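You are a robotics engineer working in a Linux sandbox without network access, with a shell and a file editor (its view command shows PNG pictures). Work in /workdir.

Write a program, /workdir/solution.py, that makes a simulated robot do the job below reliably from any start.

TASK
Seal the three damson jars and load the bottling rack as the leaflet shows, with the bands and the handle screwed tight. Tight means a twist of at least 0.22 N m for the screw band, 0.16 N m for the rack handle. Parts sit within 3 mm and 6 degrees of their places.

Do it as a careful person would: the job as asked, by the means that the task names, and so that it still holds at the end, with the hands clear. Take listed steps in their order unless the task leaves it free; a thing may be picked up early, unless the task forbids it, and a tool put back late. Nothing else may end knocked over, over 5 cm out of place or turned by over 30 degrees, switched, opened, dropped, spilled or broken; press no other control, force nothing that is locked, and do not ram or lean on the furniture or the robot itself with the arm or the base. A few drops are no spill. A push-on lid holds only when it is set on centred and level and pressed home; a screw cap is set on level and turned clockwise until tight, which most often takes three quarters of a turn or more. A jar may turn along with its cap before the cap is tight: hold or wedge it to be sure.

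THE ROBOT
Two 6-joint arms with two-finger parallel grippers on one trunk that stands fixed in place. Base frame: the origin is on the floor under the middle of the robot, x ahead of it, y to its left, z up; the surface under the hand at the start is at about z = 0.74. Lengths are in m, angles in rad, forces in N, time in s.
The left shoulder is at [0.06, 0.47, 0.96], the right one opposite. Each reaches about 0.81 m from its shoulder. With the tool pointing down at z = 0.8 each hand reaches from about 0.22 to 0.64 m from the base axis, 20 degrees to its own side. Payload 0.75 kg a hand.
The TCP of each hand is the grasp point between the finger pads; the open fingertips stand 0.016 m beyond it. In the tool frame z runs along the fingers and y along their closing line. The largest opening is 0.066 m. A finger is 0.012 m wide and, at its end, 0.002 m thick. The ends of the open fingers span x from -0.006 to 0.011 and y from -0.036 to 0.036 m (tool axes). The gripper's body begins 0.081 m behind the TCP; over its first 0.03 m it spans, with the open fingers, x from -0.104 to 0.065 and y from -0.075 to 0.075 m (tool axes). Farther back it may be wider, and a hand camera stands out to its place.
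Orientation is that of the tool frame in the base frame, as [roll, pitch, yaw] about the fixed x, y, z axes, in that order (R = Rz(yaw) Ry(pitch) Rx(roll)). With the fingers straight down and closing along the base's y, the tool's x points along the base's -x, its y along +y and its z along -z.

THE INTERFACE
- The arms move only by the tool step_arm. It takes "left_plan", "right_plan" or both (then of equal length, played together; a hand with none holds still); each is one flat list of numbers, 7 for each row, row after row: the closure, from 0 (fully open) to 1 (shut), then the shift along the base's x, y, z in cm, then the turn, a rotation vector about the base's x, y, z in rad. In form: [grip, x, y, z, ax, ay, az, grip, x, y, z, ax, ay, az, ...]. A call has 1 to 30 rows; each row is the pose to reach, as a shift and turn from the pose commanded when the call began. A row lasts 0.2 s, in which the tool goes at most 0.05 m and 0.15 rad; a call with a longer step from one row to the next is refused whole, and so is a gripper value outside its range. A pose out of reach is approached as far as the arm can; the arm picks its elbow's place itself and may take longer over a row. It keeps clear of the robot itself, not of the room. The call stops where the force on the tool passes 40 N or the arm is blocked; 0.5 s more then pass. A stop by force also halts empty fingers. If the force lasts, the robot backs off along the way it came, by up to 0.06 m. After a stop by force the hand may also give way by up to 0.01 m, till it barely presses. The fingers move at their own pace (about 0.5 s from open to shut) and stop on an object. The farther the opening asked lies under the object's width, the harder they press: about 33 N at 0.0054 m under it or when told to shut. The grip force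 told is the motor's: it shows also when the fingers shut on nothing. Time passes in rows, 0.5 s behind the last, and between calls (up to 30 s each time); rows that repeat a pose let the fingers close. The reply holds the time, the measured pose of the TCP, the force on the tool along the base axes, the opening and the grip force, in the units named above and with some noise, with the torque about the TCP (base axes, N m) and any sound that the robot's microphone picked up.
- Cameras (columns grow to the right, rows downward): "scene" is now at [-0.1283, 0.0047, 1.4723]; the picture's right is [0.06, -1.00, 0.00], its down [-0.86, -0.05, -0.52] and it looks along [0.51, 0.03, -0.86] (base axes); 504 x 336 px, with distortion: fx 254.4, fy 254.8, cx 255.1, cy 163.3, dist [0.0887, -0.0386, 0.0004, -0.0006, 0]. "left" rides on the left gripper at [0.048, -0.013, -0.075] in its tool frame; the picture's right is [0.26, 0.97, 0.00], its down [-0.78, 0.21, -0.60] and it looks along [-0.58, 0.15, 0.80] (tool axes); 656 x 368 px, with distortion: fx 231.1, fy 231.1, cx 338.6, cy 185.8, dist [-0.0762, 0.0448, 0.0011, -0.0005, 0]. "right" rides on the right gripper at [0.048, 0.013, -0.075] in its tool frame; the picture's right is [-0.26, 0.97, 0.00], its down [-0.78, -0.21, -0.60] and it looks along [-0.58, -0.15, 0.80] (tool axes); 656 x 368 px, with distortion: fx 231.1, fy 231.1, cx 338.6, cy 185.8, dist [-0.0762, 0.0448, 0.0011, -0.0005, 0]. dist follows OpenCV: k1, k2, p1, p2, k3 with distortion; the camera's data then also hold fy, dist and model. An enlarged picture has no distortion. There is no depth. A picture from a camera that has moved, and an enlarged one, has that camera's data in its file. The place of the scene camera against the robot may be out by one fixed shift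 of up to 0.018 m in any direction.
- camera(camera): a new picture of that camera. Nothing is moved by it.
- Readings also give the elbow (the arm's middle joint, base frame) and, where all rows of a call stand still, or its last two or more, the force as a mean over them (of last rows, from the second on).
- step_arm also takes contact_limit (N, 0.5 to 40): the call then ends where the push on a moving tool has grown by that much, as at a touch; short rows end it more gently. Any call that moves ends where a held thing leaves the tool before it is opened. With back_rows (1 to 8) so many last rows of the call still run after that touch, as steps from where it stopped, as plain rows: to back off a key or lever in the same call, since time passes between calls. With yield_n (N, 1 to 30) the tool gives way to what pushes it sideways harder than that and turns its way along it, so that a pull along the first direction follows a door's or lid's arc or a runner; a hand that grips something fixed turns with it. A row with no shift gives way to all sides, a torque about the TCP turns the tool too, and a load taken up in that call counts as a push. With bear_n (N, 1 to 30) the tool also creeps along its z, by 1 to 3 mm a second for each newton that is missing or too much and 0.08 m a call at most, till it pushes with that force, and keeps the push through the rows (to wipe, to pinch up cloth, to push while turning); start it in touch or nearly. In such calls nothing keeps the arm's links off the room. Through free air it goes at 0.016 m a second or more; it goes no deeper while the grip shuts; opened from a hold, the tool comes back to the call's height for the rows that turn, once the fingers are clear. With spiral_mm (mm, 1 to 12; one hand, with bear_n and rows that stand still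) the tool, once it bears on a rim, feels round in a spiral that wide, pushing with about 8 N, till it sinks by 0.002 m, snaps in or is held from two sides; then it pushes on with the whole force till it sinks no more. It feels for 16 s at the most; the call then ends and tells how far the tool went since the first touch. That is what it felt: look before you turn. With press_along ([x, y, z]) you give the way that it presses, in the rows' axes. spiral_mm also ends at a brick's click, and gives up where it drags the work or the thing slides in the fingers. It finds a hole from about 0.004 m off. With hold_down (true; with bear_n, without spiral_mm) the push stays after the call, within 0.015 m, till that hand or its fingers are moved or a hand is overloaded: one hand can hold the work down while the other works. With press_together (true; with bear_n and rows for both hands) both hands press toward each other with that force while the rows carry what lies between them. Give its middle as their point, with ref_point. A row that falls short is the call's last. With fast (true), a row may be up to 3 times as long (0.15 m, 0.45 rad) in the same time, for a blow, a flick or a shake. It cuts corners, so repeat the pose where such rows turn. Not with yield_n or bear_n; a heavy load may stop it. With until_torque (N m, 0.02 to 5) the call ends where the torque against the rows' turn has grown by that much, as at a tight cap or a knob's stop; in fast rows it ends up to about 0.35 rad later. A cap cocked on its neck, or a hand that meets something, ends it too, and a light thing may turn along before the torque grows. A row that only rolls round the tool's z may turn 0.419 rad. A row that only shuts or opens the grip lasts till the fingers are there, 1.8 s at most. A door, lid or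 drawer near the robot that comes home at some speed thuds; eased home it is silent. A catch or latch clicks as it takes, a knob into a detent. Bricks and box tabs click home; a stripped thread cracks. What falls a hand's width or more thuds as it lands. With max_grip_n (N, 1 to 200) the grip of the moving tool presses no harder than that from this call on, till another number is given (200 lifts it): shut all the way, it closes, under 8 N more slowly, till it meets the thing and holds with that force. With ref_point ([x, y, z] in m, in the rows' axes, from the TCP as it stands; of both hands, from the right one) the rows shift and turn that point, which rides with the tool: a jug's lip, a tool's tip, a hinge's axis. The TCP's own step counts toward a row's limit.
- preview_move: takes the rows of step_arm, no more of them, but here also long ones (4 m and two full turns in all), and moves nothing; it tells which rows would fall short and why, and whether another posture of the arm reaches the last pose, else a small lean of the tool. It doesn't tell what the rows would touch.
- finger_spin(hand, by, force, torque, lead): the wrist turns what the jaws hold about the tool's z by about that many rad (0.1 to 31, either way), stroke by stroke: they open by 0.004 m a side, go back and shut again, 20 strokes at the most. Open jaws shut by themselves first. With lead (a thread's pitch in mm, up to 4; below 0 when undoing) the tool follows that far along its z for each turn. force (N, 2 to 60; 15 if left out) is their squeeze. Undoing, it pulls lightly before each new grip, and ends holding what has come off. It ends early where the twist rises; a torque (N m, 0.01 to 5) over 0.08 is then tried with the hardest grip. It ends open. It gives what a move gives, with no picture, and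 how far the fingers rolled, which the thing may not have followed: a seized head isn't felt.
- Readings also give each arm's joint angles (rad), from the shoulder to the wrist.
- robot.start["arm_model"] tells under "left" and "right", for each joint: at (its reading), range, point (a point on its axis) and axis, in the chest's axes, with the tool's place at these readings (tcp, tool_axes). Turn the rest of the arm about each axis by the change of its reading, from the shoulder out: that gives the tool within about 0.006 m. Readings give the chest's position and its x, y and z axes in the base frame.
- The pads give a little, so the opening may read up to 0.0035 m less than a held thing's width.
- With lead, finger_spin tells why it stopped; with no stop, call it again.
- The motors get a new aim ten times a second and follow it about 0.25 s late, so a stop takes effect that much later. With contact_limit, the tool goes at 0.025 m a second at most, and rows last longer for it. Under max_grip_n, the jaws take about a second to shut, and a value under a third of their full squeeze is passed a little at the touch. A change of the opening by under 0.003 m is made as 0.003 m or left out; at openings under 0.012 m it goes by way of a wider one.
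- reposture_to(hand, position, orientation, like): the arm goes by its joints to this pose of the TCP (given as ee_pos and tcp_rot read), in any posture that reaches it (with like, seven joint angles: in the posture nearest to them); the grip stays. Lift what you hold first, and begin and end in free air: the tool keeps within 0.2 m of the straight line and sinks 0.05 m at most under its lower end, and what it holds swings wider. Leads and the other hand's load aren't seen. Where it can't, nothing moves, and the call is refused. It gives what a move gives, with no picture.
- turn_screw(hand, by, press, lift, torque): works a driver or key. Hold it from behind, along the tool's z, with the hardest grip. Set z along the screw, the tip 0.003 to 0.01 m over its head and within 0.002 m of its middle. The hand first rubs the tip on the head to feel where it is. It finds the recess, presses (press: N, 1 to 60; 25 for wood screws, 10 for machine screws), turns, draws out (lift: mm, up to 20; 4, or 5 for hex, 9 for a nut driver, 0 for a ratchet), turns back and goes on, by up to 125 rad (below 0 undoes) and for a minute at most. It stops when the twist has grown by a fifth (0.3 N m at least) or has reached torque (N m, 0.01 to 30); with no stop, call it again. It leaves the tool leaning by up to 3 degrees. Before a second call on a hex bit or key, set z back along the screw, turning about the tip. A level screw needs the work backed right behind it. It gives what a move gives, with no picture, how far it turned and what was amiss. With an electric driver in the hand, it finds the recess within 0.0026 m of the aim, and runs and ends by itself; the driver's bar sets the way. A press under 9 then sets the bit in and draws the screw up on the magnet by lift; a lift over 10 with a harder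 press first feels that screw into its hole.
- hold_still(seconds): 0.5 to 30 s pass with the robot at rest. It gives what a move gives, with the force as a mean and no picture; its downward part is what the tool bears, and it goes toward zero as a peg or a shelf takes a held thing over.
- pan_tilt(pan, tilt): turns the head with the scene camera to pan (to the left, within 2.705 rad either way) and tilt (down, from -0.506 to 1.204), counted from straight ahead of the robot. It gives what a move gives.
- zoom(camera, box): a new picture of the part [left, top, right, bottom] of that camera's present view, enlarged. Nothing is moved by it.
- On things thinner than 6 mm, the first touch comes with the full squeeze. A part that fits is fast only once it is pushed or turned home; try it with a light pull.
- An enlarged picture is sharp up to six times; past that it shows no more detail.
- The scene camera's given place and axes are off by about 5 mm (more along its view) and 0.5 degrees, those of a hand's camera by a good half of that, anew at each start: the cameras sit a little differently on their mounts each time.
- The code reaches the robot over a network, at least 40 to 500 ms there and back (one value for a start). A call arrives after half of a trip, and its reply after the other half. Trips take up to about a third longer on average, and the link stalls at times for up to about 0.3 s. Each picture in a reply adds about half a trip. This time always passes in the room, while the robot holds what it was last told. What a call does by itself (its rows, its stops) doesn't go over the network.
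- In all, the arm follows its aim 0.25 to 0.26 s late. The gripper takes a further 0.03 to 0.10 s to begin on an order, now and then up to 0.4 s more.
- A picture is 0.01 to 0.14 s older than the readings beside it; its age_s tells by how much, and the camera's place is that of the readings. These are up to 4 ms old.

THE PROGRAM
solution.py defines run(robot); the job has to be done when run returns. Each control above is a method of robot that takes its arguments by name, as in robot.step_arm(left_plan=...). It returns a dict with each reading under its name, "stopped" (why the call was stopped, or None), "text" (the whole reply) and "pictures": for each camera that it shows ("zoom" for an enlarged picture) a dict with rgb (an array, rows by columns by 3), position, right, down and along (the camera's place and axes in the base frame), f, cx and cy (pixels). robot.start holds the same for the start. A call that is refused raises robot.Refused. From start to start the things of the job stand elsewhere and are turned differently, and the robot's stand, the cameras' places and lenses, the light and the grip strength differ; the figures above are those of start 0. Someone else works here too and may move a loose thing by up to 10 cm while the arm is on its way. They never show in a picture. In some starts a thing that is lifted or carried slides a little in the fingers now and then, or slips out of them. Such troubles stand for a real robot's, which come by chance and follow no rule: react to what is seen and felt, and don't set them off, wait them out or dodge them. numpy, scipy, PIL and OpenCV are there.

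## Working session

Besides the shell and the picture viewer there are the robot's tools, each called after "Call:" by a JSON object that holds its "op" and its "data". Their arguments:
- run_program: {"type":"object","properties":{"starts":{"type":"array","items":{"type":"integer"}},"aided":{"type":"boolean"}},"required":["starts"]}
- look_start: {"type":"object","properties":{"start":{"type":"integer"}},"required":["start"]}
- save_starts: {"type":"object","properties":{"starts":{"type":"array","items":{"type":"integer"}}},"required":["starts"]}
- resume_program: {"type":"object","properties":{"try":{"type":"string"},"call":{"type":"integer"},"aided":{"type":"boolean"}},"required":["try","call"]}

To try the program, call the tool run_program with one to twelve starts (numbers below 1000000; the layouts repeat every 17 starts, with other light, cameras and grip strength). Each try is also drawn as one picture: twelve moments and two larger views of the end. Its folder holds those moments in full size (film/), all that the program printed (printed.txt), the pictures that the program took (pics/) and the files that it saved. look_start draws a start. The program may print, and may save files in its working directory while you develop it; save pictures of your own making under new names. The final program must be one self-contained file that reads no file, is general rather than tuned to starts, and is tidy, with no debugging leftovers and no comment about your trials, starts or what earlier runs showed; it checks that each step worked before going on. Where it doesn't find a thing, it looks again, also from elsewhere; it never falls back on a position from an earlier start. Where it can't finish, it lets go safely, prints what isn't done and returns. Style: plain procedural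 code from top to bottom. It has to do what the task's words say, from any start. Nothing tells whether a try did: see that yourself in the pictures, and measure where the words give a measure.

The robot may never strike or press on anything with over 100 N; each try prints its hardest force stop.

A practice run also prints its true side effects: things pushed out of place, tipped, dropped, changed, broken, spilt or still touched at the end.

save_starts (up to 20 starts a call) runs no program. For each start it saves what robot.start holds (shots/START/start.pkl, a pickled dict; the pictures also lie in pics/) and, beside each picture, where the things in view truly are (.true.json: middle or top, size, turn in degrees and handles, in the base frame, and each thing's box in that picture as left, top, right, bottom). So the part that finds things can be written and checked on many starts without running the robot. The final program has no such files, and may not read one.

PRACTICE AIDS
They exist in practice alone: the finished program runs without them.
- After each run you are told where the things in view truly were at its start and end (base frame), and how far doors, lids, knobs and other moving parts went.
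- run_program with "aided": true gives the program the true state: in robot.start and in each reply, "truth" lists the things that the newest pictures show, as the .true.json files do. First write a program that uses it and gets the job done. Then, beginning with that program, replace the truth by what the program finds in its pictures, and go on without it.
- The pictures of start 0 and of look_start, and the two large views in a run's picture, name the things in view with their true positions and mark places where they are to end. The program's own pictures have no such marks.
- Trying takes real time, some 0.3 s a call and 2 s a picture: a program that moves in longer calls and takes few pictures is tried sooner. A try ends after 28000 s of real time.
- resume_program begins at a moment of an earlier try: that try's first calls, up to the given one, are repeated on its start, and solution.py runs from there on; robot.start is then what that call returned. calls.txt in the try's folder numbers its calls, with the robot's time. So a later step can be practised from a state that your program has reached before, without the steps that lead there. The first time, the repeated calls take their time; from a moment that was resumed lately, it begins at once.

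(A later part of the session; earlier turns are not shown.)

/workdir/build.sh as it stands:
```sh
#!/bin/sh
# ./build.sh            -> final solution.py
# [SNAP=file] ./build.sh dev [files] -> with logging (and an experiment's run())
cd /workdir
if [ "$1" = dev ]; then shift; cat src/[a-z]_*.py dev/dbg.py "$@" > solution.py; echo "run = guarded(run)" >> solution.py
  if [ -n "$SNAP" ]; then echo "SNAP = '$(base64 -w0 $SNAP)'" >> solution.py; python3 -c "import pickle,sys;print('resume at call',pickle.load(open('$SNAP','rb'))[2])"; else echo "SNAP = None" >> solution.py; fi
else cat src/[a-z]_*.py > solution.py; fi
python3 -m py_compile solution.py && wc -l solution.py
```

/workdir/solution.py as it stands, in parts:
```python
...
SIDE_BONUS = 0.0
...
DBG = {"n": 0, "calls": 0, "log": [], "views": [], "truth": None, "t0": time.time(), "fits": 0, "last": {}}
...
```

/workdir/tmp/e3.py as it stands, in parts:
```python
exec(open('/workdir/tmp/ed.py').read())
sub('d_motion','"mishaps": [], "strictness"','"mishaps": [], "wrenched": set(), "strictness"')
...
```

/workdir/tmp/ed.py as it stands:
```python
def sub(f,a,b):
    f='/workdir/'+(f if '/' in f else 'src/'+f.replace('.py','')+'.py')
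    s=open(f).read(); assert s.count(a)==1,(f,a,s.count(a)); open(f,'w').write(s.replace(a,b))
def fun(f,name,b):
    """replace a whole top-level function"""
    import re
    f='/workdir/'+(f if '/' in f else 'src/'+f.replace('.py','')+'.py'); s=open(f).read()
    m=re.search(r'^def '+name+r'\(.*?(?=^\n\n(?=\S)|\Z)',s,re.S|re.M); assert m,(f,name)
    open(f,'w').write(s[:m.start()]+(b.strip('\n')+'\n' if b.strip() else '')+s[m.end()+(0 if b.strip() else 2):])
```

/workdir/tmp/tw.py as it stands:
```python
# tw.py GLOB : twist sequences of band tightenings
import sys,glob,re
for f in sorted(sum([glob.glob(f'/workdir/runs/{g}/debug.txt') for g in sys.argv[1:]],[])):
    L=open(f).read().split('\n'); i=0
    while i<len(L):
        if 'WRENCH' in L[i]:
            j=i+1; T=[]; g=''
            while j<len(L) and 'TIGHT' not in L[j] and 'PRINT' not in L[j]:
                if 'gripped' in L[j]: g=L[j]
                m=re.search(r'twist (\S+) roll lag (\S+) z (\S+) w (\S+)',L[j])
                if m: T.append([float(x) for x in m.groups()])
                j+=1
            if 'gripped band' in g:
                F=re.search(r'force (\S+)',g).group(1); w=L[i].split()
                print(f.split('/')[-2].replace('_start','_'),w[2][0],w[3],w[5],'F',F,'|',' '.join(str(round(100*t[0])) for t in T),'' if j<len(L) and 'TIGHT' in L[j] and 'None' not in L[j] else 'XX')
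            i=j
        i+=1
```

```bash
cd /workdir && cat src/j_steps.py
```

```text
# ---------------------------------------------------------------- putting parts in their places

# How far (m) a part may be off its seat's middle and still go in.
PLAY = {"jar": 0.002, "lid": 0.001, "band": 0.0012, "handle": 0.0006, "thermometer": 0.0015}
# How far (m) it is aimed towards the shoulder, from where the way down is widest.
INWARD = {"lid": 0.0005, "band": 0.00075, "handle": 0.0004}
# Where it is tried, one after the other, in units of that play.
TRIES = [np.zeros(3)] * 2 + [r * heading(a) for r, n in ((1.1, 4), (2.0, 8)) for a in np.arange(n) * 2 * np.pi / n]
JIGGLES = [np.zeros(3)] + [0.0025 * heading(a) for a in np.arange(7) * 4 * np.pi / 7]


def foot_of(place):
    """Points round a place in the rack, whose picture shows enough of the rack to locate it."""
    p, R = WORLD["rack"]["pose"]
    return p + R @ PLACES[place] + lattice([-40, 40], [-40, 40], [0, 26])


def see_seat(view, kind, place):
    """Locate the rack and then, more exactly, the part that one of this kind goes on; tells whether it is found."""
    base, by_rack = base_of(kind, place), see_rack(view)
    if base is WORLD["rack"]:
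        return by_rack
    if by_rack:
        return refit(view, base, 0.003, [0.0015, 0.0015, 0.0006] + [0.004] * 3, 0.0007) or kind in FLAT
    return refit(view, base, 0.008, [0.004, 0.004, 0.001] + [0.004] * 3, 0.0007)


def look_over(hand, place, tool, rises, close=False):
    """Hold the part over its seat, by one of the rises, and see both; gives the tool pose that seats it."""
    part = ARM[hand]["held"]
    kind, base = part["kind"], base_of(part["kind"], place)
    rim, foot = seat_of(kind, place)[0] + DEPTH[kind] * UP, foot_of(place)
    for look in ((rises, base, rim, 0.018 if close else 0.05), (rises + 0.04, WORLD["rack"], foot.mean(0), 0.1)):
        look_from(hand, tool, *look)
        view = check_grip(hand, np.vstack([foot, rim + lattice([-35, 35], [-35, 35], 0)]))
        if see_seat(view, kind, place):
            break
    else:
        raise RuntimeError(f"the {base['kind']} is not where it was")
    if close:
        rim = seat_of(kind, place)[0] + DEPTH[kind] * UP
        ends = np.array([rim, part["pose"][0]])[:, None] + lattice([-18, 18], [-18, 18], [-14, 10])
        view = hand_view(hand, ends.reshape(-1, 3))
        refit(view, base, 0.0, [0.001, 0.001, 0.0002, 0.0005, 0.0005, 0.002], 0.0005)
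        see_foot(view)
    tool = tool_for(hand, seat_of(kind, place), tool, [part] + stack(place))
    if tool is None:
        raise RuntimeError(f"the {kind} cannot be put in as it lies in the fingers")
    return tool


def lower(hand, tool, seat):
    """Lower the held part into its seat; tells whether it has got down.

    It passes the rim by the shoulder alone, whose scatter does not take it off its way. A band that is over the lid may
    still catch on the ring, and is jiggled past it.
    """
    arm, kind = ARM[hand], ARM[hand]["held"]["kind"]
    foot, rim, slack = arm["held"]["grip"][0], DEPTH[kind], [PLAY[kind] / 3, PLAY[kind] / 3, 0.002, 0.02]
    tool = shifted(tool, INWARD.get(kind, 0.0) * unit((SHOULDER[hand] - tool[0]) * [1, 1, 0]))
    travel(hand, reachable(hand, shifted(tool, (rim + 0.009) * UP)))
    way = jacobian(hand, arm["q"], foot)[:3, 1]
    settle(hand, shifted(tool, rim * UP + 0.005 * way / way[2]), foot, slack, 24, way / way[2])
    passed = rim - (0.005 if kind == "band" else 0.002)
    over, stalls = height_over(hand, seat) - passed, 0
    while over > 0 and stalls < 2:
        depth = min(over + 0.002, 0.0045 if stalls else 0.009)
        drive(hand, [arm["q"] - np.eye(6)[1] * share * depth / way[2] for share in (0.4, 0.7, 1)], free=False)
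        before, over = over, height_over(hand, seat) - passed
        stalls += before - over < 0.7 * depth
    for offset in [] if over > 0 else JIGGLES if kind == "band" else JIGGLES[:1]:
        glide(hand, shifted(tool, offset - 0.002 * UP), 0.004, free=False)
        if height_over(hand, seat) < (0.012 if kind == "jar" else 0.003):
            return True
    return False


def in_place(part, place):
    """Whether a part is level and down in its seat, where the seat itself centres it; beside it, it is farther off."""
    off, beside = part["pose"][0] - seat_of(part["kind"], place)[0], 0.012 if part["kind"] in LONG else 0.007
    return norm(off[:2]) < beside and off[2] < 0.0035 and angle(part["pose"][1][:, 2], UP) < 0.09


def hold_over_lip(hand, tool, place):
    """A ring is let go just over its jar's lip, since the finger inside it cannot follow it down."""
    lip = base_of("ring", place)["pose"][0][2] + HEIGHT["jar"]
    tool = shifted(tool, (lip + 0.0007 - TABLE - headroom(carried(tool, tool_spheres(hand)))) * UP)
    glide(hand, shifted(tool, 0.006 * UP))
    settle(hand, tool, ARM[hand]["held"]["grip"][0], [0.0003, 0.0003, 0.0015, 0.02], 12)


def see_leaning(view, band, place):
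    """Find a band that leans far over to one side of its seat; tells whether it is found."""
    seat, shifts = seat_of("band", place), lattice(*3 * [np.linspace(-8, 8, 9)])
    poses = [moved(seat, seat[0] - 0.07 * UP, np.r_[0.006 * UP, 0.38 * heading(a)]) for a in np.arange(24) * np.pi / 12]
    matches = [best_shift([view], "band", pose, shifts, 0.002, covers_of(band)) for pose in poses]
    band["pose"] = max(matches, key=lambda match: match[0])[1]
    return refit(view, band, 0.004, [0.003] * 3 + [0.08] * 3, 0.001, 0.15)


def sits(hand, part, place):
    """Look whether a part that was let go sits level and centred in its place."""
    kind = part["kind"]
    part["pose"] = seat = seat_of(kind, place)
    top = seat[0] + HEIGHT[kind] * UP
    if in_sight(hand, ARM[hand]["q"], kind, seat, top) < 0.75:
        look_from(hand, tool_pose(hand), (0.0, 0.025), part, top)
    view = hand_view(hand, np.vstack([surroundings(kind, seat, 0.015), foot_of(place)]))
    see_rack(view)
    part["pose"], sway = seat_of(kind, place), 0.005 if kind == "jar" else 0.08
    seen = refit(view, part, 0.003 if kind == "jar" else 0.007, [0.003] * 3 + [sway] * 3, 0.001, 0.3 * (kind in FLAT))
    if not (seen or kind == "band" and see_leaning(view, part, place)):
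        raise RuntimeError(f"the {kind} is not seen in its place")
    return in_place(part, place)


def centre_ring(ring, place):
    """Push a ring that hangs on its jar's lip to the middle, between the jaws, so that it drops; gives the hand."""
    jar, off = base_of("ring", place), unit((ring["pose"][0] - seat_of("ring", place)[0]) * [1, 1, 0])
    choices, spheres = [], hand_spheres(MAX_OPENING)
    for hand, grip, spin in itertools.product(SIDE, grips("jar"), spins(jar["pose"])):
        grip = dict(grip, pose=shifted(grip["pose"], -0.009 * grip["pose"][1][:, 2]))
        tool = tool_at(jar["pose"], grip, spin)
        cost = stance_cost(hand, tool, spheres, [ring] + stack(place)) + abs(grip["lean"]) - 8 * abs(tool[1][:, 1] @ off)
        choices.append((cost, hand, grip, tool))
    cost, hand, grip, tool = min(choices, key=lambda choice: choice[0])
    if cost == np.inf:
        raise no_room("the ring cannot be centred")
    park(OTHER[hand])
    set_jaws(hand, MAX_OPENING)
    travel(hand, reachable(hand, shifted(tool, 0.035 * way_out(tool))))
    before = jar["pose"][0]
    see_rack(hand_view(hand, foot_of(place)))
    if close_in(hand, shifted(tool, jar["pose"][0] - before), grip["pad"]) < 5:
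        set_jaws(hand, 0.05, 10)
    let_go(hand, MAX_OPENING)
    return hand


def straighten(band, place):
    """Take a jar that has stuck leaning in its cup by its band, raise it off the rim and stand it up; gives the hand."""
    seat, skip, choices = seat_of("band", place), [band] + stack(place), []
    for hand, grip, spin in itertools.product(SIDE, grips("band"), spins(band["pose"])):
        tool = tool_at(band["pose"], grip, spin)
        cost = sum(stance_cost(hand, pose, hand_spheres(MAX_OPENING), skip) for pose in (tool, facing(seat, grip, tool)))
        choices.append((cost + grip["cost"] + 2 * abs(grip["lean"]) + mishaps("band", hand, grip), hand, grip, tool))
    cost, hand, grip, tool = min(choices, key=lambda choice: choice[0])
    if cost == np.inf:
        raise no_room("the leaning jar cannot be taken")
    tool = grasp(hand, band, grip, tool, 200)
    standing, lean = facing(seat, grip, tool), band["pose"][1][:, 2] * [1, 1, 0]
    for pose, offset in ((tool, 0.012 * UP), (standing, 0.008 * UP + 0.006 * lean), (standing, -0.005 * UP)):
        glide(hand, shifted(pose, offset), 0.003, push=press(-WEIGHT["jar"]), free=False)
    let_go(hand, grip["opening"])
    WORLD["mishaps"].pop()
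    return hand


def accept(hand, part, place):
    """Note a part as done if it sits in its place, or can be made to."""
    mend = centre_ring if part["kind"] == "ring" else straighten if (part["kind"], place) in WORLD["wrenched"] else None
    for attempt in range(5 if mend else 1):
        hand = mend(part, place) if attempt else hand
        if sits(hand, part, place):
            part.update(place=place, done=True)
            return True
    return False


def put_in(hand, place):
    """Put the held part in its place, let go and check it."""
    part = ARM[hand]["held"]
    kind = part["kind"]
    tool = stance(hand, seat_of(kind, place), part["hold"], [part] + stack(place), DEPTH[kind] + 0.015)
    if BASE[kind] == "rack":
        tool = look_over(hand, place, tool, np.array([0.11, 0.13]) - SEAT[kind])
    for offset in TRIES:
        rises = DEPTH[kind] + np.array([0.01, 0.02] if kind in LONG else [0.018, 0.035, 0.055])
        tool = look_over(hand, place, tool, rises, kind in LONG)
        if kind == "ring":
            hold_over_lip(hand, tool, place)
            break
        if lower(hand, shifted(tool, PLAY[kind] * offset), seat_of(kind, place)):
            if kind == "jar" or check_grip(hand, needed=False) and in_place(part, place):
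                break
        glide(hand, shifted(tool, (DEPTH[kind] + 0.008) * UP), 0.004, free=False)
    else:
        raise RuntimeError(f"the {kind} does not go into its place")
    let_go(hand, part["hold"]["opening"])
    if not accept(hand, part, place):
        raise RuntimeError(f"the {kind} does not sit right")


def shows(view, kind, place):
    """Whether the head's view has this kind's colour, if it has one, in a place; a lid shows by hiding its ring."""
    if kind == "lid":
        return not shows(view, "ring", place)
    others = [other for other in others_than(*stack(place)) if other[0] == kind]
    inside = silhouette(view, [(kind, seat_of(kind, place))]) & ~view["mask"] & ~silhouette(view, others)
    return kind not in colours(view) or colours(view)[kind][inside].sum() > 0.12 * inside.sum()


def adopt(view, kind):
    """Have a close look at the places that are thought to be empty, but may hold a missing part of this kind.

    One that sits askew there is loose, and will be put in anew, unless it is a band that is fast on its jar.
    """
    for place in open_places(kind):
        if missing(kind) and shows(view, kind, place):
            part = {"kind": kind, "pose": seat_of(kind, place)}
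            WORLD["parts"].append(part)
            top = part["pose"][0] + HEIGHT[kind] * UP
            choices = [(hand, q) for hand in SIDE for q in viewpoints(hand, top, 0.17, 0.115)]
            hand, q = min(choices, key=lambda choice: posture_cost(choice[1]))
            park(OTHER[hand])
            travel(hand, q)
            try:
                if not accept(hand, part, place) and (kind, place) in WORLD["wrenched"]:
                    forget(part)
            except RuntimeError:
                forget(part)
                back_off()


# ---------------------------------------------------------------- screwing tight

# The twist (N m) to stop at, the least that will do, and over how many steps its mean is taken. The readings are noisy
# and hold the wrist's friction, the more so for a tool that leans; hence the margins over the twists that are asked for.
TIGHT = {"band": (0.35, 0.35, 1), "handle": (0.34, 0.25, 3)}
LEAN_DOUBT = {"band": 0.17, "handle": 0.0}  # N m per rad of lean
RUNNING_GRIP = {"band": 200, "handle": 14}  # N
SINKING = {"band": 0.02, "handle": 0.003}  # m: where the fingers sink farther in a stroke, they slip on a part that is home
BEARING_DOWN = {"band": 0.0004, "handle": 0.0}  # m a step: a jar that is not kept down hangs in the thread and turns along
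BAND_THREAD = 15.0  # rad: more than a band is turned before it meets the lid, while its jar turns along now and then
WRENCH_STEPS = {"band": (13, 0.06), "handle": (36, 0.02)}  # how many there are in a try, and of how many rad
SIDE_BONUS = 0.0


def twist(reply, hand, axis):
    """The torque that the part puts up against a clockwise turn."""
    return float(np.dot(reply[hand + "_wrist_torque"], axis))


def strokes(part):
    """For each hand and grip that can turn a seated part, the tool poses of its longest stroke; the best first."""
    kind, skip, pose = part["kind"], stack(part["place"]), (part["pose"][0], EYE)
    for bend, least in ((STEADY_BEND, 7), (0.0, 4)):
        found = [(hand, grip, best_stroke(hand, pose, grip, skip, bend)) for hand in SIDE for grip in grips(kind)
                 if 0 <= grip["lean"] < 0.8 and grip["cost"] < 1]
        found = [stroke for stroke in found if len(stroke[2]) >= least]
        if found:
            return sorted(found, key=lambda one: -len(one[2]) * (1 - one[1]["lean"]) * 0.6 ** mishaps(kind, *one[:2]))
    raise no_room(f"the {kind} cannot be turned")


def run_down(part, most):
    """Turn a part on by one stroke, of most rad at the most; gives how far, and whether it has met resistance."""
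    hand, grip, tools = strokes(part)[0]
    tool = grasp(hand, part, grip, tools[0], RUNNING_GRIP[part["kind"]])
    centre, turned, heights, resists = part["pose"][0], 0.0, [], False
    for steps in np.array_split(np.arange(1, len(tools)), (len(tools) + 2) // 4):
        levels = tool_pose(hand)[0][2] - tool[0][2] - BEARING_DOWN[part["kind"]] * (1 + steps - steps[0])
        path = [joints_for(hand, moved(tool, centre, np.r_[z * UP, -step * STROKE_STEP * UP])) for step, z in zip(steps, levels)]
        if turned > most or resists or any(q is None for q in path):
            break
        reply, turned = drive(hand, path, press(4), free=False), steps[-1] * STROKE_STEP
        heights.append(tool_pose(hand)[0][2])
        resists = twist(reply, hand, UP) > 0.12 + 0.3 * grip["lean"] or heights[0] - heights[-1] > SINKING[part["kind"]]
    let_go(hand, grip["opening"])
    WORLD["mishaps"].pop()
    return turned, resists


def wrenched(part, tool, side, step, wedged=True):
    """The tool's pose and the part's axis after so many steps of tightening.

    A jar would turn along with its band, so it is tilted towards one of the jaws (side) till it wedges in its cup.
    """
    pivot = np.r_[part["pose"][0][:2], TABLE + 0.015]
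    tilt = np.radians(min(10.5 + 0.45 * step, 15)) if wedged and part["kind"] == "band" else 0.0
    hinge = side * unit(cross(UP, rz(-0.3) @ tool[1][:, 1]))
    pose = moved(tool, pivot, np.r_[0, 0, 0, -step * WRENCH_STEPS[part["kind"]][1] * UP])
    return moved(pose, pivot, np.r_[0.03 * np.sin(min(tilt, 0.12)) * UP, tilt * hinge]), turn(tilt * hinge) @ UP


def wrench_stance(part):
    """The hand, grip, tool pose and side with most room for tightening; a jar is best tilted towards the rack's middle."""
    inward, skip, choices = (WORLD["rack"]["pose"][0] - part["pose"][0]) * [1, 1, 0], stack(part["place"]), []
    for hand, grip, tools in strokes(part)[:4]:
        spheres = hand_spheres(grip["width"])
        for tool, side in itertools.product(tools[1:-1], (1, -1)):
            steps = np.arange(4) * min(8, WRENCH_STEPS[part["kind"]][0] // 3)
            costs = [stance_cost(hand, wrenched(part, tool, side, step)[0], spheres, skip, rise=0.005) for step in steps]
            toward = side * rz(-0.3) @ tool[1][:, 1] @ inward / norm(CUPS[0])
            cost = np.minimum(costs, [np.inf, 24, 12, 6]).mean() - SIDE_BONUS * side
            choices.append((cost + 2 * grip["lean"] - toward + mishaps(part["kind"], hand, grip), hand, grip, tool, side))
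    cost, *best = min(choices, key=lambda choice: choice[0])
    if cost == np.inf:
        raise no_room(f"the {part['kind']} cannot be tightened")
    return best


def wrench(hand, part, tool, side, doubt):
    """Turn the gripped part on in small steps till its twist is reached, and stand it up again; gives the highest twist.

    Where the hand is carried farther over than it was sent, the jar is coming out of its wedge, and the try ends.
    """
    (enough, _, count), twists, most = TIGHT[part["kind"]], [], 0.0
    for step in range(WRENCH_STEPS[part["kind"]][0]):
        pose, axis = wrenched(part, tool, side, step)
        q = joints_for(hand, pose)
        if most > enough or q is None or gap(arm_spheres(hand, q, tool_spheres(hand)), stack(part["place"])) < 0:
            break
        twists.append(twist(glide(hand, pose, 0.004, push=press(8), free=False), hand, axis) - doubt)
        if (tool_pose(hand)[0] - pose[0]) @ unit(axis * [1, 1, 0]) > 0.0035:
            break
        most = max(most, sum(twists[1:][-count:]) / count)
    q = joints_for(hand, wrenched(part, tool, side, max(0, len(twists) - 2), False)[0])
    glide(hand, tool if q is None else tool_pose(hand, q), 0.004, free=False)
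    return most


def tighten(part):
    """Make one try at tightening a part; gives the hand, and whether the twist was reached.

    The jaws are asked to shut no farther than their full squeeze takes: if they slip off, they do not knock the jar over.
    """
    kind, (hand, grip, tool, side) = part["kind"], wrench_stance(part)
    tool = grasp(hand, part, grip, tool, 200)
    if kind == "band":
        WORLD["wrenched"].add((kind, part["place"]))
        set_jaws(hand, grip["width"] - 0.008)
    try:
        part["twist"] = wrench(hand, part, tool, side, LEAN_DOUBT[kind] * grip["lean"])
    except RuntimeError:
        set_jaws(hand, grip["opening"])
        raise
    let_go(hand, grip["opening"])
    WORLD["mishaps"].pop()
    return hand, part["twist"] > TIGHT[kind][1]


def screw(part):
    """Screw a band or the handle down and tight, and see that it is level and has gone down its thread."""
    kind, place = part["kind"], part["place"]
    left = BAND_THREAD if kind == "band" else 40.0
    for _ in range(16):
        turned, resists = run_down(part, left)
        left -= turned
        if resists or left < 0.2:
            (hand, tight), left = tighten(part), max(left, 2.5)
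            if not accept(hand, part, place):
                raise RuntimeError(f"the {kind} sits askew")
            if tight and (kind == "handle" or part["pose"][0][2] < seat_of(kind, place)[0][2] - 0.002):
                part["tight"] = True
                return
    raise RuntimeError(f"the {kind} does not get tight")
```

Call:
{"op": "run_program", "data": {"starts": [220,221,213,204], "aided": true}}

```text
start 220: the program ran to its end; ended at 3930 s after 2044 calls; force stops 0; side effects: none; picture: runs/050_start220/film.png
truly, at the start (base frame, m): bottling rack middle [0.35, 0.09, 0.757], turned -90.0 degrees; damson jar middle [0.525, 0.278, 0.786], turned 63.0 degrees; rubber ring middle [0.392, -0.124, 0.759], turned -89.0 degrees; glass lid middle [0.28, -0.108, 0.745], turned -146.0 degrees; damson jar middle [0.367, 0.288, 0.786], turned 24.0 degrees; rubber ring middle [0.393, -0.209, 0.759], turned -89.0 degrees; glass lid middle [0.606, -0.269, 0.745], turned 53.0 degrees; damson jar middle [0.22, 0.385, 0.786], turned -65.0 degrees; rubber ring middle [0.395, -0.294, 0.759], turned -89.0 degrees; glass lid middle [0.299, -0.235, 0.745], turned 115.0 degrees; bottling thermometer middle [0.24, -0.112, 0.752], turned 43.0 degrees; screw band middle [0.309, 0.459, 0.751], turned 170.0 degrees; screw band middle [0.551, 0.397, 0.751], turned 1.0 degrees; screw band middle [0.51, 0.565, 0.751], turned 45.0 degrees; rack handle middle [0.57, 0.087, 0.764], turned 2.0 degrees; ring rest middle [0.393, -0.209, 0.749], turned -89.0 degrees
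truly, at the end (base frame, m): bottling rack middle [0.314, 0.08, 0.757], turned -100.0 degrees; damson jar middle [0.248, 0.479, 0.77], turned -100.0 degrees; rubber ring middle [0.271, 0.03, 0.829], turned -168.0 degrees; glass lid middle [0.29, 0.142, 0.836], turned 123.0 degrees; damson jar middle [0.29, 0.142, 0.79], turned 168.0 degrees; rubber ring middle [0.209, 0.486, 0.77], turned -99.0 degrees; glass lid middle [0.203, 0.488, 0.77], turned 79.0 degrees; damson jar middle [0.271, 0.03, 0.79], turned 166.0 degrees; rubber ring middle [0.29, 0.142, 0.829], turned -43.0 degrees; glass lid middle [0.272, 0.03, 0.836], turned 154.0 degrees; bottling thermometer middle [0.24, -0.112, 0.753], turned 43.0 degrees; screw band middle [0.208, 0.487, 0.77], turned -101.0 degrees; screw band middle [0.29, 0.142, 0.831], turned 99.0 degrees; screw band middle [0.271, 0.03, 0.831], turned 117.0 degrees; rack handle middle [0.57, 0.087, 0.764], turned 2.0 degrees; ring rest middle [0.394, -0.209, 0.749], turned -89.0 degrees
[152] Trying again: the jar is not where it was.
[754] Trying again: the left arm was stopped: stopped in row 3 (left hand): the held thing left the tool; the commanded pose is now the measured one.
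[1706] DRILL 8 the left arm was stopped: stopped in row 4 (left hand): the held thing left the tool; the commanded pose is now the measured one
[1729] Trying again: the band is not where it was.
[1750] Trying again: the left arm was stopped: out of reach.
[1772] Trying again: the band is not where it was.
[1819] Trying again: no band is found.
[1865] Trying again: no band is found.
[1885] Trying again: the left arm was stopped: out of reach.
[1907] Trying again: the band is not where it was.
[1954] Trying again: no band is found.
[1974] Trying again: the left arm was stopped: out of reach.
[1996] Trying again: the band is not where it was.
[2043] Giving up: no band is found. Not done: band, handle, thermometer.
[2044] done jjBBlllrrrj t 3930.1 real 5563 cpu 458 pictures 291

start 221: the program ran to its end; ended at 2571 s after 1265 calls; force stops 0; side effects: none; picture: runs/050_start221/film.png
truly, at the start (base frame, m): bottling rack middle [0.381, 0.033, 0.757], turned -87.0 degrees; damson jar middle [0.3, 0.225, 0.786], turned -71.0 degrees; rubber ring middle [0.44, -0.219, 0.759], turned -88.0 degrees; glass lid middle [0.327, -0.197, 0.745], turned 22.0 degrees; damson jar middle [0.549, -0.091, 0.786], turned -31.0 degrees; rubber ring middle [0.444, -0.304, 0.759], turned -88.0 degrees; glass lid middle [0.308, -0.326, 0.745], turned -114.0 degrees; damson jar middle [0.463, 0.206, 0.786], turned 41.0 degrees; rubber ring middle [0.446, -0.389, 0.759], turned -88.0 degrees; glass lid middle [0.637, -0.36, 0.745], turned 142.0 degrees; bottling thermometer middle [0.285, -0.191, 0.757], turned 74.0 degrees; screw band middle [0.449, 0.353, 0.751], turned -97.0 degrees; screw band middle [0.578, 0.274, 0.751], turned 77.0 degrees; screw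 band middle [0.578, 0.089, 0.751], turned -175.0 degrees; rack handle middle [0.362, -0.271, 0.756], turned 177.0 degrees; ring rest middle [0.443, -0.304, 0.749], turned -88.0 degrees
truly, at the end (base frame, m): bottling rack middle [0.377, 0.04, 0.757], turned -92.0 degrees; damson jar middle [0.345, 0.099, 0.79], turned -139.0 degrees; rubber ring middle [0.341, -0.016, 0.829], turned -150.0 degrees; glass lid middle [0.441, 0.038, 0.836], turned -113.0 degrees; damson jar middle [0.341, -0.015, 0.79], turned -48.0 degrees; rubber ring middle [0.442, 0.038, 0.829], turned -21.0 degrees; glass lid middle [0.341, -0.016, 0.836], turned 92.0 degrees; damson jar middle [0.441, 0.038, 0.79], turned 41.0 degrees; rubber ring middle [0.345, 0.099, 0.829], turned -41.0 degrees; glass lid middle [0.345, 0.098, 0.836], turned 131.0 degrees; bottling thermometer middle [0.472, -0.121, 0.752], turned -92.0 degrees; screw band middle [0.345, 0.099, 0.831], turned 70.0 degrees; screw band middle [0.341, -0.015, 0.831], turned -122.0 degrees; screw band middle [0.441, 0.038, 0.831], turned 11.0 degrees; rack handle middle [0.362, -0.271, 0.756], turned 177.0 degrees; ring rest middle [0.443, -0.304, 0.749], turned -88.0 degrees
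[1262] The rack is loaded. Twists felt (N m): band 0.43, band 0.41, band 0.43.
[1265] done jjjBBBlllrrr t 2571.0 real 3609 cpu 298 pictures 181

start 213: the program ran to its end; ended at 1397 s after 636 calls; force stops 0; side effects: none; picture: runs/050_start213/film.png
truly, at the start (base frame, m): bottling rack middle [0.449, 0.02, 0.757], turned -91.0 degrees; damson jar middle [0.553, 0.204, 0.786], turned -48.0 degrees; rubber ring middle [0.482, -0.229, 0.759], turned -88.0 degrees; glass lid middle [0.302, -0.362, 0.745], turned 124.0 degrees; damson jar middle [0.438, 0.334, 0.786], turned -65.0 degrees; rubber ring middle [0.484, -0.314, 0.759], turned -88.0 degrees; glass lid middle [0.724, -0.266, 0.745], turned -39.0 degrees; damson jar middle [0.351, 0.179, 0.786], turned -90.0 degrees; rubber ring middle [0.513, -0.385, 0.765], turned -77.0 degrees; glass lid middle [0.328, -0.246, 0.745], turned 34.0 degrees; bottling thermometer middle [0.436, -0.407, 0.793], turned 43.0 degrees; screw band middle [0.56, 0.339, 0.751], turned 72.0 degrees; screw band middle [0.491, 0.477, 0.751], turned -109.0 degrees; screw band middle [0.44, 0.187, 0.751], turned -121.0 degrees; rack handle middle [0.559, -0.397, 0.756], turned -155.0 degrees; ring rest middle [0.484, -0.314, 0.749], turned -88.0 degrees
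truly, at the end (base frame, m): bottling rack middle [0.449, 0.02, 0.757], turned -91.0 degrees; damson jar middle [0.654, 0.257, 0.77], turned 46.0 degrees; rubber ring middle [0.482, -0.229, 0.759], turned -88.0 degrees; glass lid middle [0.302, -0.362, 0.745], turned 124.0 degrees; damson jar middle [0.416, -0.038, 0.79], turned -20.0 degrees; rubber ring middle [0.484, -0.314, 0.759], turned -88.0 degrees; glass lid middle [0.724, -0.266, 0.745], turned -39.0 degrees; damson jar middle [0.417, 0.078, 0.79], turned -60.0 degrees; rubber ring middle [0.513, -0.385, 0.765], turned -77.0 degrees; glass lid middle [0.328, -0.246, 0.745], turned 34.0 degrees; bottling thermometer middle [0.436, -0.407, 0.793], turned 43.0 degrees; screw band middle [0.56, 0.339, 0.751], turned 72.0 degrees; screw band middle [0.491, 0.477, 0.751], turned -109.0 degrees; screw band middle [0.398, 0.276, 0.751], turned -131.0 degrees; rack handle middle [0.559, -0.397, 0.756], turned -155.0 degrees; ring rest middle [0.484, -0.314, 0.749], turned -88.0 degrees
[112] Trying again: the left arm was stopped: stopped in row 13 (left hand): the held thing left the tool; the commanded pose is now the measured one.
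[216] Trying again: no jar is found.
[263] Trying again: no jar is found.
[320] Trying again: no jar is found.
[354] Trying again: the jar is not where it was.
[401] Trying again: no jar is found.
[447] Trying again: no jar is found.
[476] Trying again: the jar is not where it was.
[524] Trying again: no jar is found.
[570] Trying again: no jar is found.
[635] Giving up: no jar is found. Not done: jar, ring, lid, band, handle, thermometer.
[636] done jj t 1397.0 real 946 cpu 239 pictures 167

start 204: the program ran to its end; ended at 2442 s after 1315 calls; force stops 0; side effects: none; picture: runs/050_start204/film.png
truly, at the start (base frame, m): bottling rack middle [0.381, 0.033, 0.757], turned -87.0 degrees; damson jar middle [0.3, 0.225, 0.786], turned -71.0 degrees; rubber ring middle [0.44, -0.219, 0.759], turned -88.0 degrees; glass lid middle [0.327, -0.197, 0.745], turned 22.0 degrees; damson jar middle [0.549, -0.091, 0.786], turned -30.0 degrees; rubber ring middle [0.444, -0.304, 0.759], turned -88.0 degrees; glass lid middle [0.308, -0.326, 0.745], turned -113.0 degrees; damson jar middle [0.463, 0.206, 0.786], turned 41.0 degrees; rubber ring middle [0.446, -0.389, 0.759], turned -88.0 degrees; glass lid middle [0.637, -0.36, 0.745], turned 142.0 degrees; bottling thermometer middle [0.285, -0.191, 0.757], turned 74.0 degrees; screw band middle [0.449, 0.353, 0.751], turned -97.0 degrees; screw band middle [0.578, 0.275, 0.751], turned 77.0 degrees; screw band middle [0.578, 0.089, 0.751], turned -175.0 degrees; rack handle middle [0.362, -0.271, 0.756], turned 177.0 degrees; ring rest middle [0.443, -0.304, 0.749], turned -88.0 degrees
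truly, at the end (base frame, m): bottling rack middle [0.373, 0.049, 0.757], turned -94.0 degrees; damson jar middle [0.346, 0.109, 0.79], turned -144.0 degrees; rubber ring middle [0.335, -0.005, 0.829], turned -94.0 degrees; glass lid middle [0.438, 0.044, 0.836], turned -147.0 degrees; damson jar middle [0.335, -0.005, 0.79], turned 16.0 degrees; rubber ring middle [0.346, 0.108, 0.829], turned -31.0 degrees; glass lid middle [0.335, -0.004, 0.836], turned 136.0 degrees; damson jar middle [0.438, 0.044, 0.79], turned 13.0 degrees; rubber ring middle [0.439, 0.044, 0.829], turned -31.0 degrees; glass lid middle [0.347, 0.109, 0.836], turned 142.0 degrees; bottling thermometer middle [0.346, -0.316, 0.752], turned -137.0 degrees; screw band middle [0.346, 0.109, 0.831], turned 118.0 degrees; screw band middle [0.335, -0.005, 0.831], turned -62.0 degrees; screw band middle [0.438, 0.044, 0.831], turned -3.0 degrees; rack handle middle [0.527, -0.06, 0.756], turned 137.0 degrees; ring rest middle [0.443, -0.304, 0.749], turned -88.0 degrees
[635] Trying again: the band is not where it was.
[1312] The rack is loaded. Twists felt (N m): band 0.39, band 0.51, band 0.38.
[1315] done jjjBBlllrrrB t 2441.8 real 3422 cpu 327 pictures 193
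```

```bash
cd /workdir && ls runs/050_start213 runs/050_start220 | head -30 && grep -n "astray\|LOOSEN\|DRILL\|Trying" runs/050_start220/debug.txt | sed -n 1,400p | cut -c1-130 | awk 'NR<=0' ; python3 tmp/tw.py '050*' | cut -c1-220
```

```text
runs/050_start213:
calls.txt
debug.txt
film
film.png
log.pkl
pics
printed.txt
snap_101.pkl
snap_165.pkl
snap_191.pkl
snap_216.pkl
snap_263.pkl
snap_320.pkl
snap_350.pkl
snap_401.pkl
snap_447.pkl
snap_473.pkl
snap_524.pkl
snap_570.pkl
snap_635.pkl
snap_end.pkl
solution.py

runs/050_start220:
calls.txt
debug.txt
film
film.png
log.pkl
050_204 l 0 0.95 F 29.2 | 2 4 8 8 28 42 
050_204 l 0 0.99 F 29.0 | 1 11 30 48 
050_204 l 12 1.00 F 29.4 | -8 16 25 7 9 12 38 46 
050_204 l 12 0.97 F 29.1 | 6 -15 -20 -13 -12 -8 5 7 8 17 7 28 47 
050_204 l 12 0.84 F 29.5 | 7 -7 -14 -14 -1 0 1 -1 13 23 24 17 35 41 
050_204 l 12 0.47 F 29.4 | 18 -8 -5 -1 4 6 3 12 13 22 38 22 4 31 52 
050_204 l 12 0.98 F 29.3 | -5 -10 -10 -21 -1 5 -5 -7 8 4 10 12 25 27 23 25 50 
050_204 l 12 1.00 F 28.3 | 13 -22 -2 -16 0 -4 12 11 10 29 47 
050_204 l 12 0.47 F 28.8 | 11 -36 -5 -2 -3 -4 1 3 7 15 9 26 36 52 
050_204 l 12 0.99 F 29.1 | 5 -12 -11 -8 -4 -4 3 2 5 5 5 4 11 16 11 38 64 
050_204 l 12 0.81 F 28.8 | 0 -5 -9 0 -9 4 1 1 5 9 12 16 28 35 44 
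050_204 l 12 0.62 F 28.5 | 4 -25 -22 -8 8 19 18 37 55 
050_204 l 12 0.99 F 29.2 | -1 -21 -22 -25 -8 -5 2 12 8 18 25 34 42 
050_204 l 12 0.79 F 29.1 | 2 -7 -19 2 -7 3 16 19 32 33 30 10 37 55 
050_204 l 12 0.99 F 29.2 | 4 -7 -20 -6 -3 2 4 0 12 14 7 28 32 36 22 24 28 42 
050_220 l 0 0.98 F 20.0 | 2 10 9 9 -1 17 25 23 31 28 28 25 23 XX
050_220 l 0 0.99 F 20.1 | 1 6 10 20 18 9 23 17 30 15 24 33 31 XX
050_220 l 0 0.99 F 19.9 | 5 -1 18 11 4 -6 19 31 27 29 20 30 31 XX
050_220 l 0 0.99 F 19.9 | -1 9 8 23 23 1 7 21 28 32 15 18 31 XX
050_220 l 0 0.99 F 20.0 | -2 2 12 30 27 17 10 25 29 30 8 16 21 XX
050_220 l 0 1.00 F 20.0 | -4 5 13 25 21 27 7 18 24 29 10 19 24 XX
050_220 l 0 0.99 F 20.2 | 3 8 20 25 6 7 17 16 14 23 10 9 14 XX
050_220 l 12 0.97 F 19.9 | -3 8 6 4 5 27 18 14 28 43 
050_220 l 12 1.02 F 20.5 | 8 14 9 -5 6 11 13 28 42 
050_220 l 12 1.01 F 20.3 | -3 15 28 16 7 10 19 34 64 
050_220 l 12 1.00 F 20.4 | 0 -8 -29 -42 -9 -3 3 0 4 8 1 18 33 28 36 38 21 18 12 XX
050_220 l 12 0.97 F 19.8 | -4 10 14 25 42 
050_220 l 12 1.00 F 20.5 | 2 -6 -13 -11 -1 0 -4 -2 4 -6 2 2 5 5 19 31 56 
050_220 l 12 0.98 F 19.8 | 1 -13 -21 -16 -28 -4 5 4 11 14 29 32 30 35 20 19 23 19 XX
050_220 l 12 0.98 F 19.7 | 3 21 8 10 4 21 25 17 24 19 13 11 11 XX
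050_220 l 12 0.98 F 19.7 | 3 14 -2 -5 8 23 40 
050_220 l 12 0.99 F 19.5 | 1 -11 -44 -8 0 7 3 5 11 8 17 29 39 
050_220 l 12 1.00 F 20.3 | 7 -15 -33 -2 -4 -7 0 0 -3 -1 8 8 10 13 43 
050_220 l 12 0.99 F 19.5 | -4 -13 -41 -13 -8 -30 -4 8 13 33 31 26 24 20 17 23 24 38 34 XX
050_220 l 12 0.98 F 20.0 | 2 17 26 16 15 8 23 30 16 -1 24 28 37 XX
050_220 l 12 0.96 F 19.7 | 1 11 6 22 2 17 37 41 
050_220 l 12 0.99 F 19.8 | 0 -3 -22 -1 0 3 11 17 6 8 16 29 32 37 38 43 
050_220 l 12 1.00 F 19.6 | -4 -5 -17 -5 4 0 1 -1 -2 4 7 8 14 28 49 
050_220 l 12 0.99 F 19.6 | -3 -5 -20 -18 -23 -1 7 9 13 28 32 29 31 11 16 17 23 29 XX
050_220 l 12 0.97 F 19.9 | -9 31 24 4 1 23 39 30 29 28 30 16 34 XX
050_220 l 12 0.97 F 20.2 | -4 5 4 11 26 34 26 29 9 25 31 28 13 XX
050_221 l 0 0.94 F 24.1 | 3 7 18 36 
050_221 l 0 1.00 F 23.5 | 3 10 14 24 15 5 23 47 
050_221 l 0 0.99 F 24.2 | 1 2 -1 11 18 29 33 28 26 19 17 37 
050_221 l 0 0.99 F 23.9 | 3 -8 -12 -7 2 1 5 8 8 10 10 9 24 33 35 
050_221 l 0 0.84 F 23.9 | 26 -35 -7 -24 -7 -6 -2 0 2 1 8 12 35 52 
050_221 l 0 0.97 F 24.1 | -1 -6 -12 -1 2 -8 5 3 4 3 4 6 8 20 31 47 
050_221 l 0 1.00 F 23.7 | 1 -15 -14 -14 -9 -2 -1 3 5 5 10 17 19 16 11 28 43 
050_221 l 0 0.83 F 23.9 | 4 -14 -33 -40 -6 14 24 22 29 17 10 35 51 
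050_221 l 0 0.95 F 24.0 | 3 -12 -30 -2 6 14 9 19 30 47 
050_221 l 0 1.00 F 23.8 | -2 -32 -8 -9 -6 -4 -2 3 -3 3 3 2 6 12 23 32 52 
050_221 l 0 0.82 F 23.7 | 5 -6 -33 -49 -7 8 9 29 30 20 14 36 
050_221 l 0 0.95 F 24.3 | 23 -1 -25 2 0 -1 3 5 6 7 11 8 17 28 55 
050_221 l 0 1.00 F 24.0 | 1 -33 -15 -6 -9 -10 0 4 -1 7 0 1 7 7 15 31 43 
050_221 l 0 0.80 F 23.6 | 9 -3 -41 -16 -8 -8 -2 0 1 7 13 23 41 
050_221 l 0 0.98 F 24.0 | 6 -38 -18 -11 -10 -7 3 0 5 10 -1 5 2 9 19 33 43 
```

View /workdir/runs/050_start213/film.png

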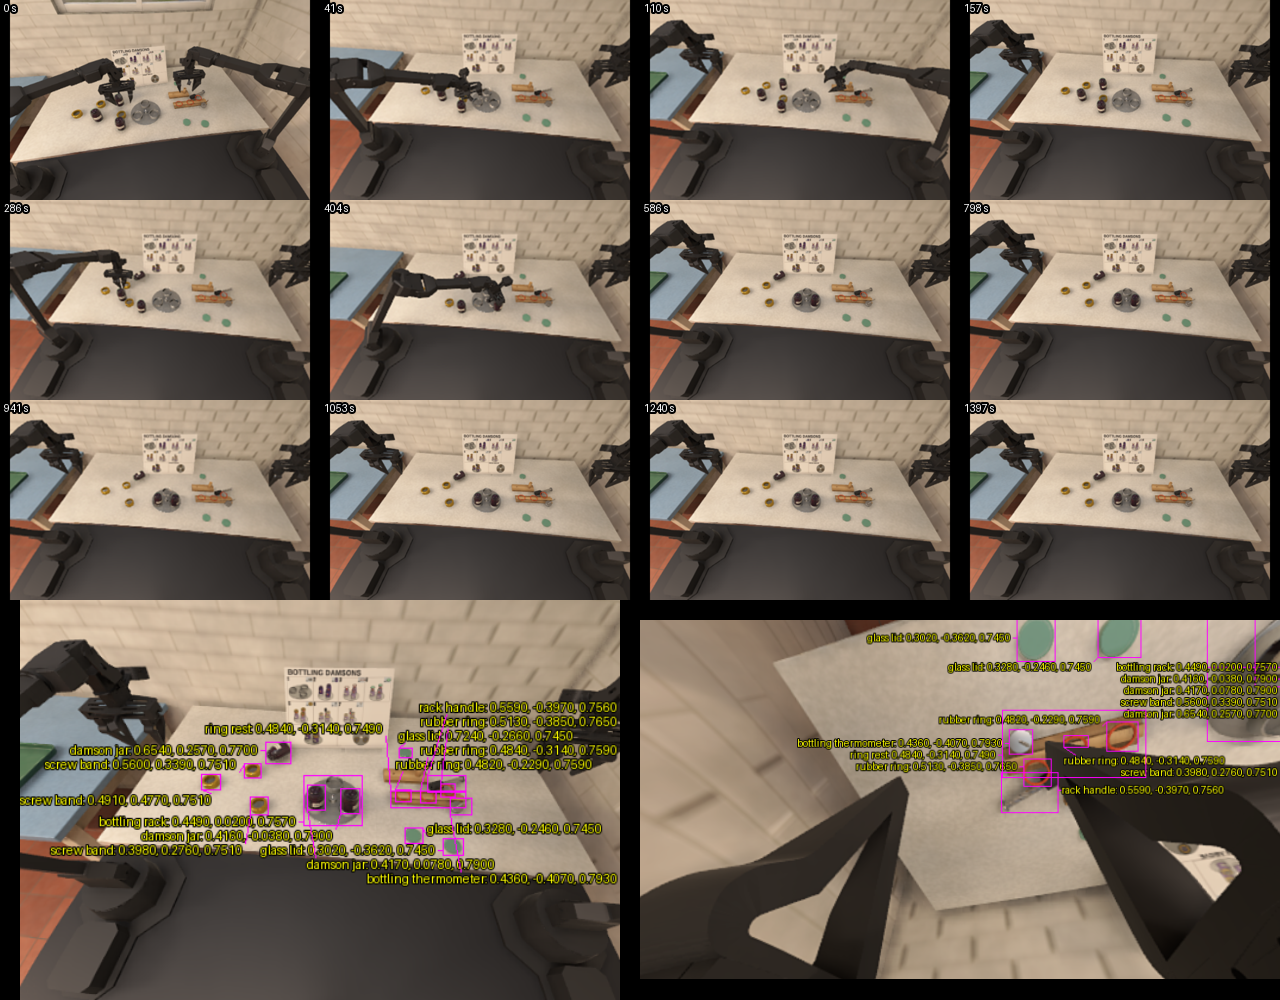

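```bash
cd /workdir && python3 - <<'E'
exec(open('/workdir/tmp/ed.py').read())
sub('j_steps', "SIDE_BONUS = 0.0\n", "")
sub('j_steps', ".mean() - SIDE_BONUS * side", ".mean()")
E
./build.sh && python3 tmp/lint.py | grep -v shadows; mkdir -p bak/16 && cp -r src solution.py bak/16/ && grep -c "DBG\|truth\|DRILL" solution.py
```

```text
2506 solution.py
unused []
[]
0
```

Call:
{"op": "run_program", "data": {"starts": [227,228]}}

```text
start 227: the program ran to its end; ended at 2792 s after 1214 calls; force stops 0; side effects: none; picture: runs/051_start227/film.png
truly, at the start (base frame, m): bottling rack middle [0.4, 0.04, 0.757], turned -90.0 degrees; damson jar middle [0.383, 0.217, 0.786], turned 174.0 degrees; rubber ring middle [0.425, -0.165, 0.759], turned -90.0 degrees; glass lid middle [0.336, -0.108, 0.745], turned -93.0 degrees; damson jar middle [0.463, 0.194, 0.786], turned -1.0 degrees; rubber ring middle [0.425, -0.25, 0.761], turned -92.0 degrees; glass lid middle [0.317, -0.191, 0.745], turned -154.0 degrees; damson jar middle [0.563, 0.087, 0.786], turned -42.0 degrees; rubber ring middle [0.425, -0.335, 0.759], turned -90.0 degrees; glass lid middle [0.547, -0.373, 0.745], turned -175.0 degrees; bottling thermometer middle [0.429, -0.25, 0.765], turned 104.0 degrees; screw band middle [0.414, 0.381, 0.751], turned 6.0 degrees; screw band middle [0.533, 0.383, 0.751], turned 87.0 degrees; screw band middle [0.248, 0.245, 0.751], turned 0.0 degrees; rack handle middle [0.561, -0.219, 0.768], turned -100.0 degrees; ring rest middle [0.425, -0.25, 0.749], turned -90.0 degrees
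truly, at the end (base frame, m): bottling rack middle [0.393, 0.046, 0.757], turned -91.0 degrees; damson jar middle [0.362, 0.104, 0.79], turned 86.0 degrees; rubber ring middle [0.36, -0.009, 0.829], turned -169.0 degrees; glass lid middle [0.362, 0.104, 0.836], turned 116.0 degrees; damson jar middle [0.36, -0.01, 0.79], turned -121.0 degrees; rubber ring middle [0.46, 0.045, 0.829], turned 147.0 degrees; glass lid middle [0.46, 0.045, 0.836], turned 60.0 degrees; damson jar middle [0.46, 0.044, 0.79], turned -117.0 degrees; rubber ring middle [0.362, 0.104, 0.829], turned 151.0 degrees; glass lid middle [0.36, -0.009, 0.836], turned 150.0 degrees; bottling thermometer middle [0.393, 0.047, 0.859], turned -147.0 degrees; screw band middle [0.362, 0.104, 0.831], turned 152.0 degrees; screw band middle [0.36, -0.01, 0.831], turned -165.0 degrees; screw band middle [0.46, 0.044, 0.831], turned -34.0 degrees; rack handle middle [0.393, 0.046, 0.828], turned -127.0 degrees; ring rest middle [0.424, -0.25, 0.749], turned -90.0 degrees
Trying again: the left arm was stopped: stopped in row 8 (left hand): the held thing left the tool; the commanded pose is now the measured one.
Trying again: the thermometer is not where it was.
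The rack is loaded. Twists felt (N m): handle 0.29, band 0.51, band 0.47, band 0.46.

start 228: the program ran to its end; ended at 1884 s after 1029 calls; force stops 0; side effects: none; picture: runs/051_start228/film.png
truly, at the start (base frame, m): bottling rack middle [0.444, 0.119, 0.757], turned 91.0 degrees; damson jar middle [0.615, 0.222, 0.786], turned 53.0 degrees; rubber ring middle [0.43, -0.049, 0.759], turned -87.0 degrees; glass lid middle [0.292, -0.106, 0.745], turned 147.0 degrees; damson jar middle [0.452, 0.567, 0.786], turned -3.0 degrees; rubber ring middle [0.435, -0.134, 0.759], turned -87.0 degrees; glass lid middle [0.434, -0.368, 0.745], turned -85.0 degrees; damson jar middle [0.482, 0.44, 0.786], turned 81.0 degrees; rubber ring middle [0.44, -0.219, 0.759], turned -87.0 degrees; glass lid middle [0.65, -0.284, 0.745], turned -12.0 degrees; bottling thermometer middle [0.558, -0.072, 0.762], turned 142.0 degrees; screw band middle [0.397, 0.482, 0.751], turned 173.0 degrees; screw band middle [0.311, 0.296, 0.751], turned 19.0 degrees; screw band middle [0.594, 0.478, 0.751], turned -83.0 degrees; rack handle middle [0.654, -0.113, 0.756], turned 25.0 degrees; ring rest middle [0.435, -0.134, 0.749], turned -87.0 degrees
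truly, at the end (base frame, m): bottling rack middle [0.444, 0.118, 0.757], turned 90.0 degrees; damson jar middle [0.477, 0.061, 0.79], turned -24.0 degrees; rubber ring middle [0.478, 0.176, 0.829], turned -104.0 degrees; glass lid middle [0.477, 0.176, 0.836], turned 155.0 degrees; damson jar middle [0.477, 0.175, 0.79], turned -141.0 degrees; rubber ring middle [0.379, 0.117, 0.829], turned -37.0 degrees; glass lid middle [0.476, 0.061, 0.836], turned -2.0 degrees; damson jar middle [0.379, 0.117, 0.79], turned -24.0 degrees; rubber ring middle [0.476, 0.061, 0.829], turned -27.0 degrees; glass lid middle [0.379, 0.117, 0.836], turned -64.0 degrees; bottling thermometer middle [0.558, -0.072, 0.762], turned 142.0 degrees; screw band middle [0.379, 0.117, 0.831], turned -47.0 degrees; screw band middle [0.477, 0.061, 0.831], turned -42.0 degrees; screw band middle [0.477, 0.175, 0.831], turned 72.0 degrees; rack handle middle [0.826, 0.018, 0.757], turned 38.0 degrees
Trying again: the left arm was stopped: stopped in row 9 (left hand): the held thing left the tool; the commanded pose is now the measured one.
Trying again: the jar is not where it was.
Trying again: the right arm was stopped: stopped in row 7 (right hand): the held thing left the tool; the commanded pose is now the measured one.
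Trying again: the handle is not where it was.
Trying again: the handle cannot be reached.
Trying again: the handle cannot be reached.
Trying again: the handle cannot be reached.
Trying again: the handle cannot be reached.
Trying again: the handle cannot be reached.
Trying again: the handle cannot be reached.
Trying again: the handle cannot be reached.
Trying again: the handle cannot be reached.
Giving up: the handle cannot be reached. Not done: handle, thermometer.
```

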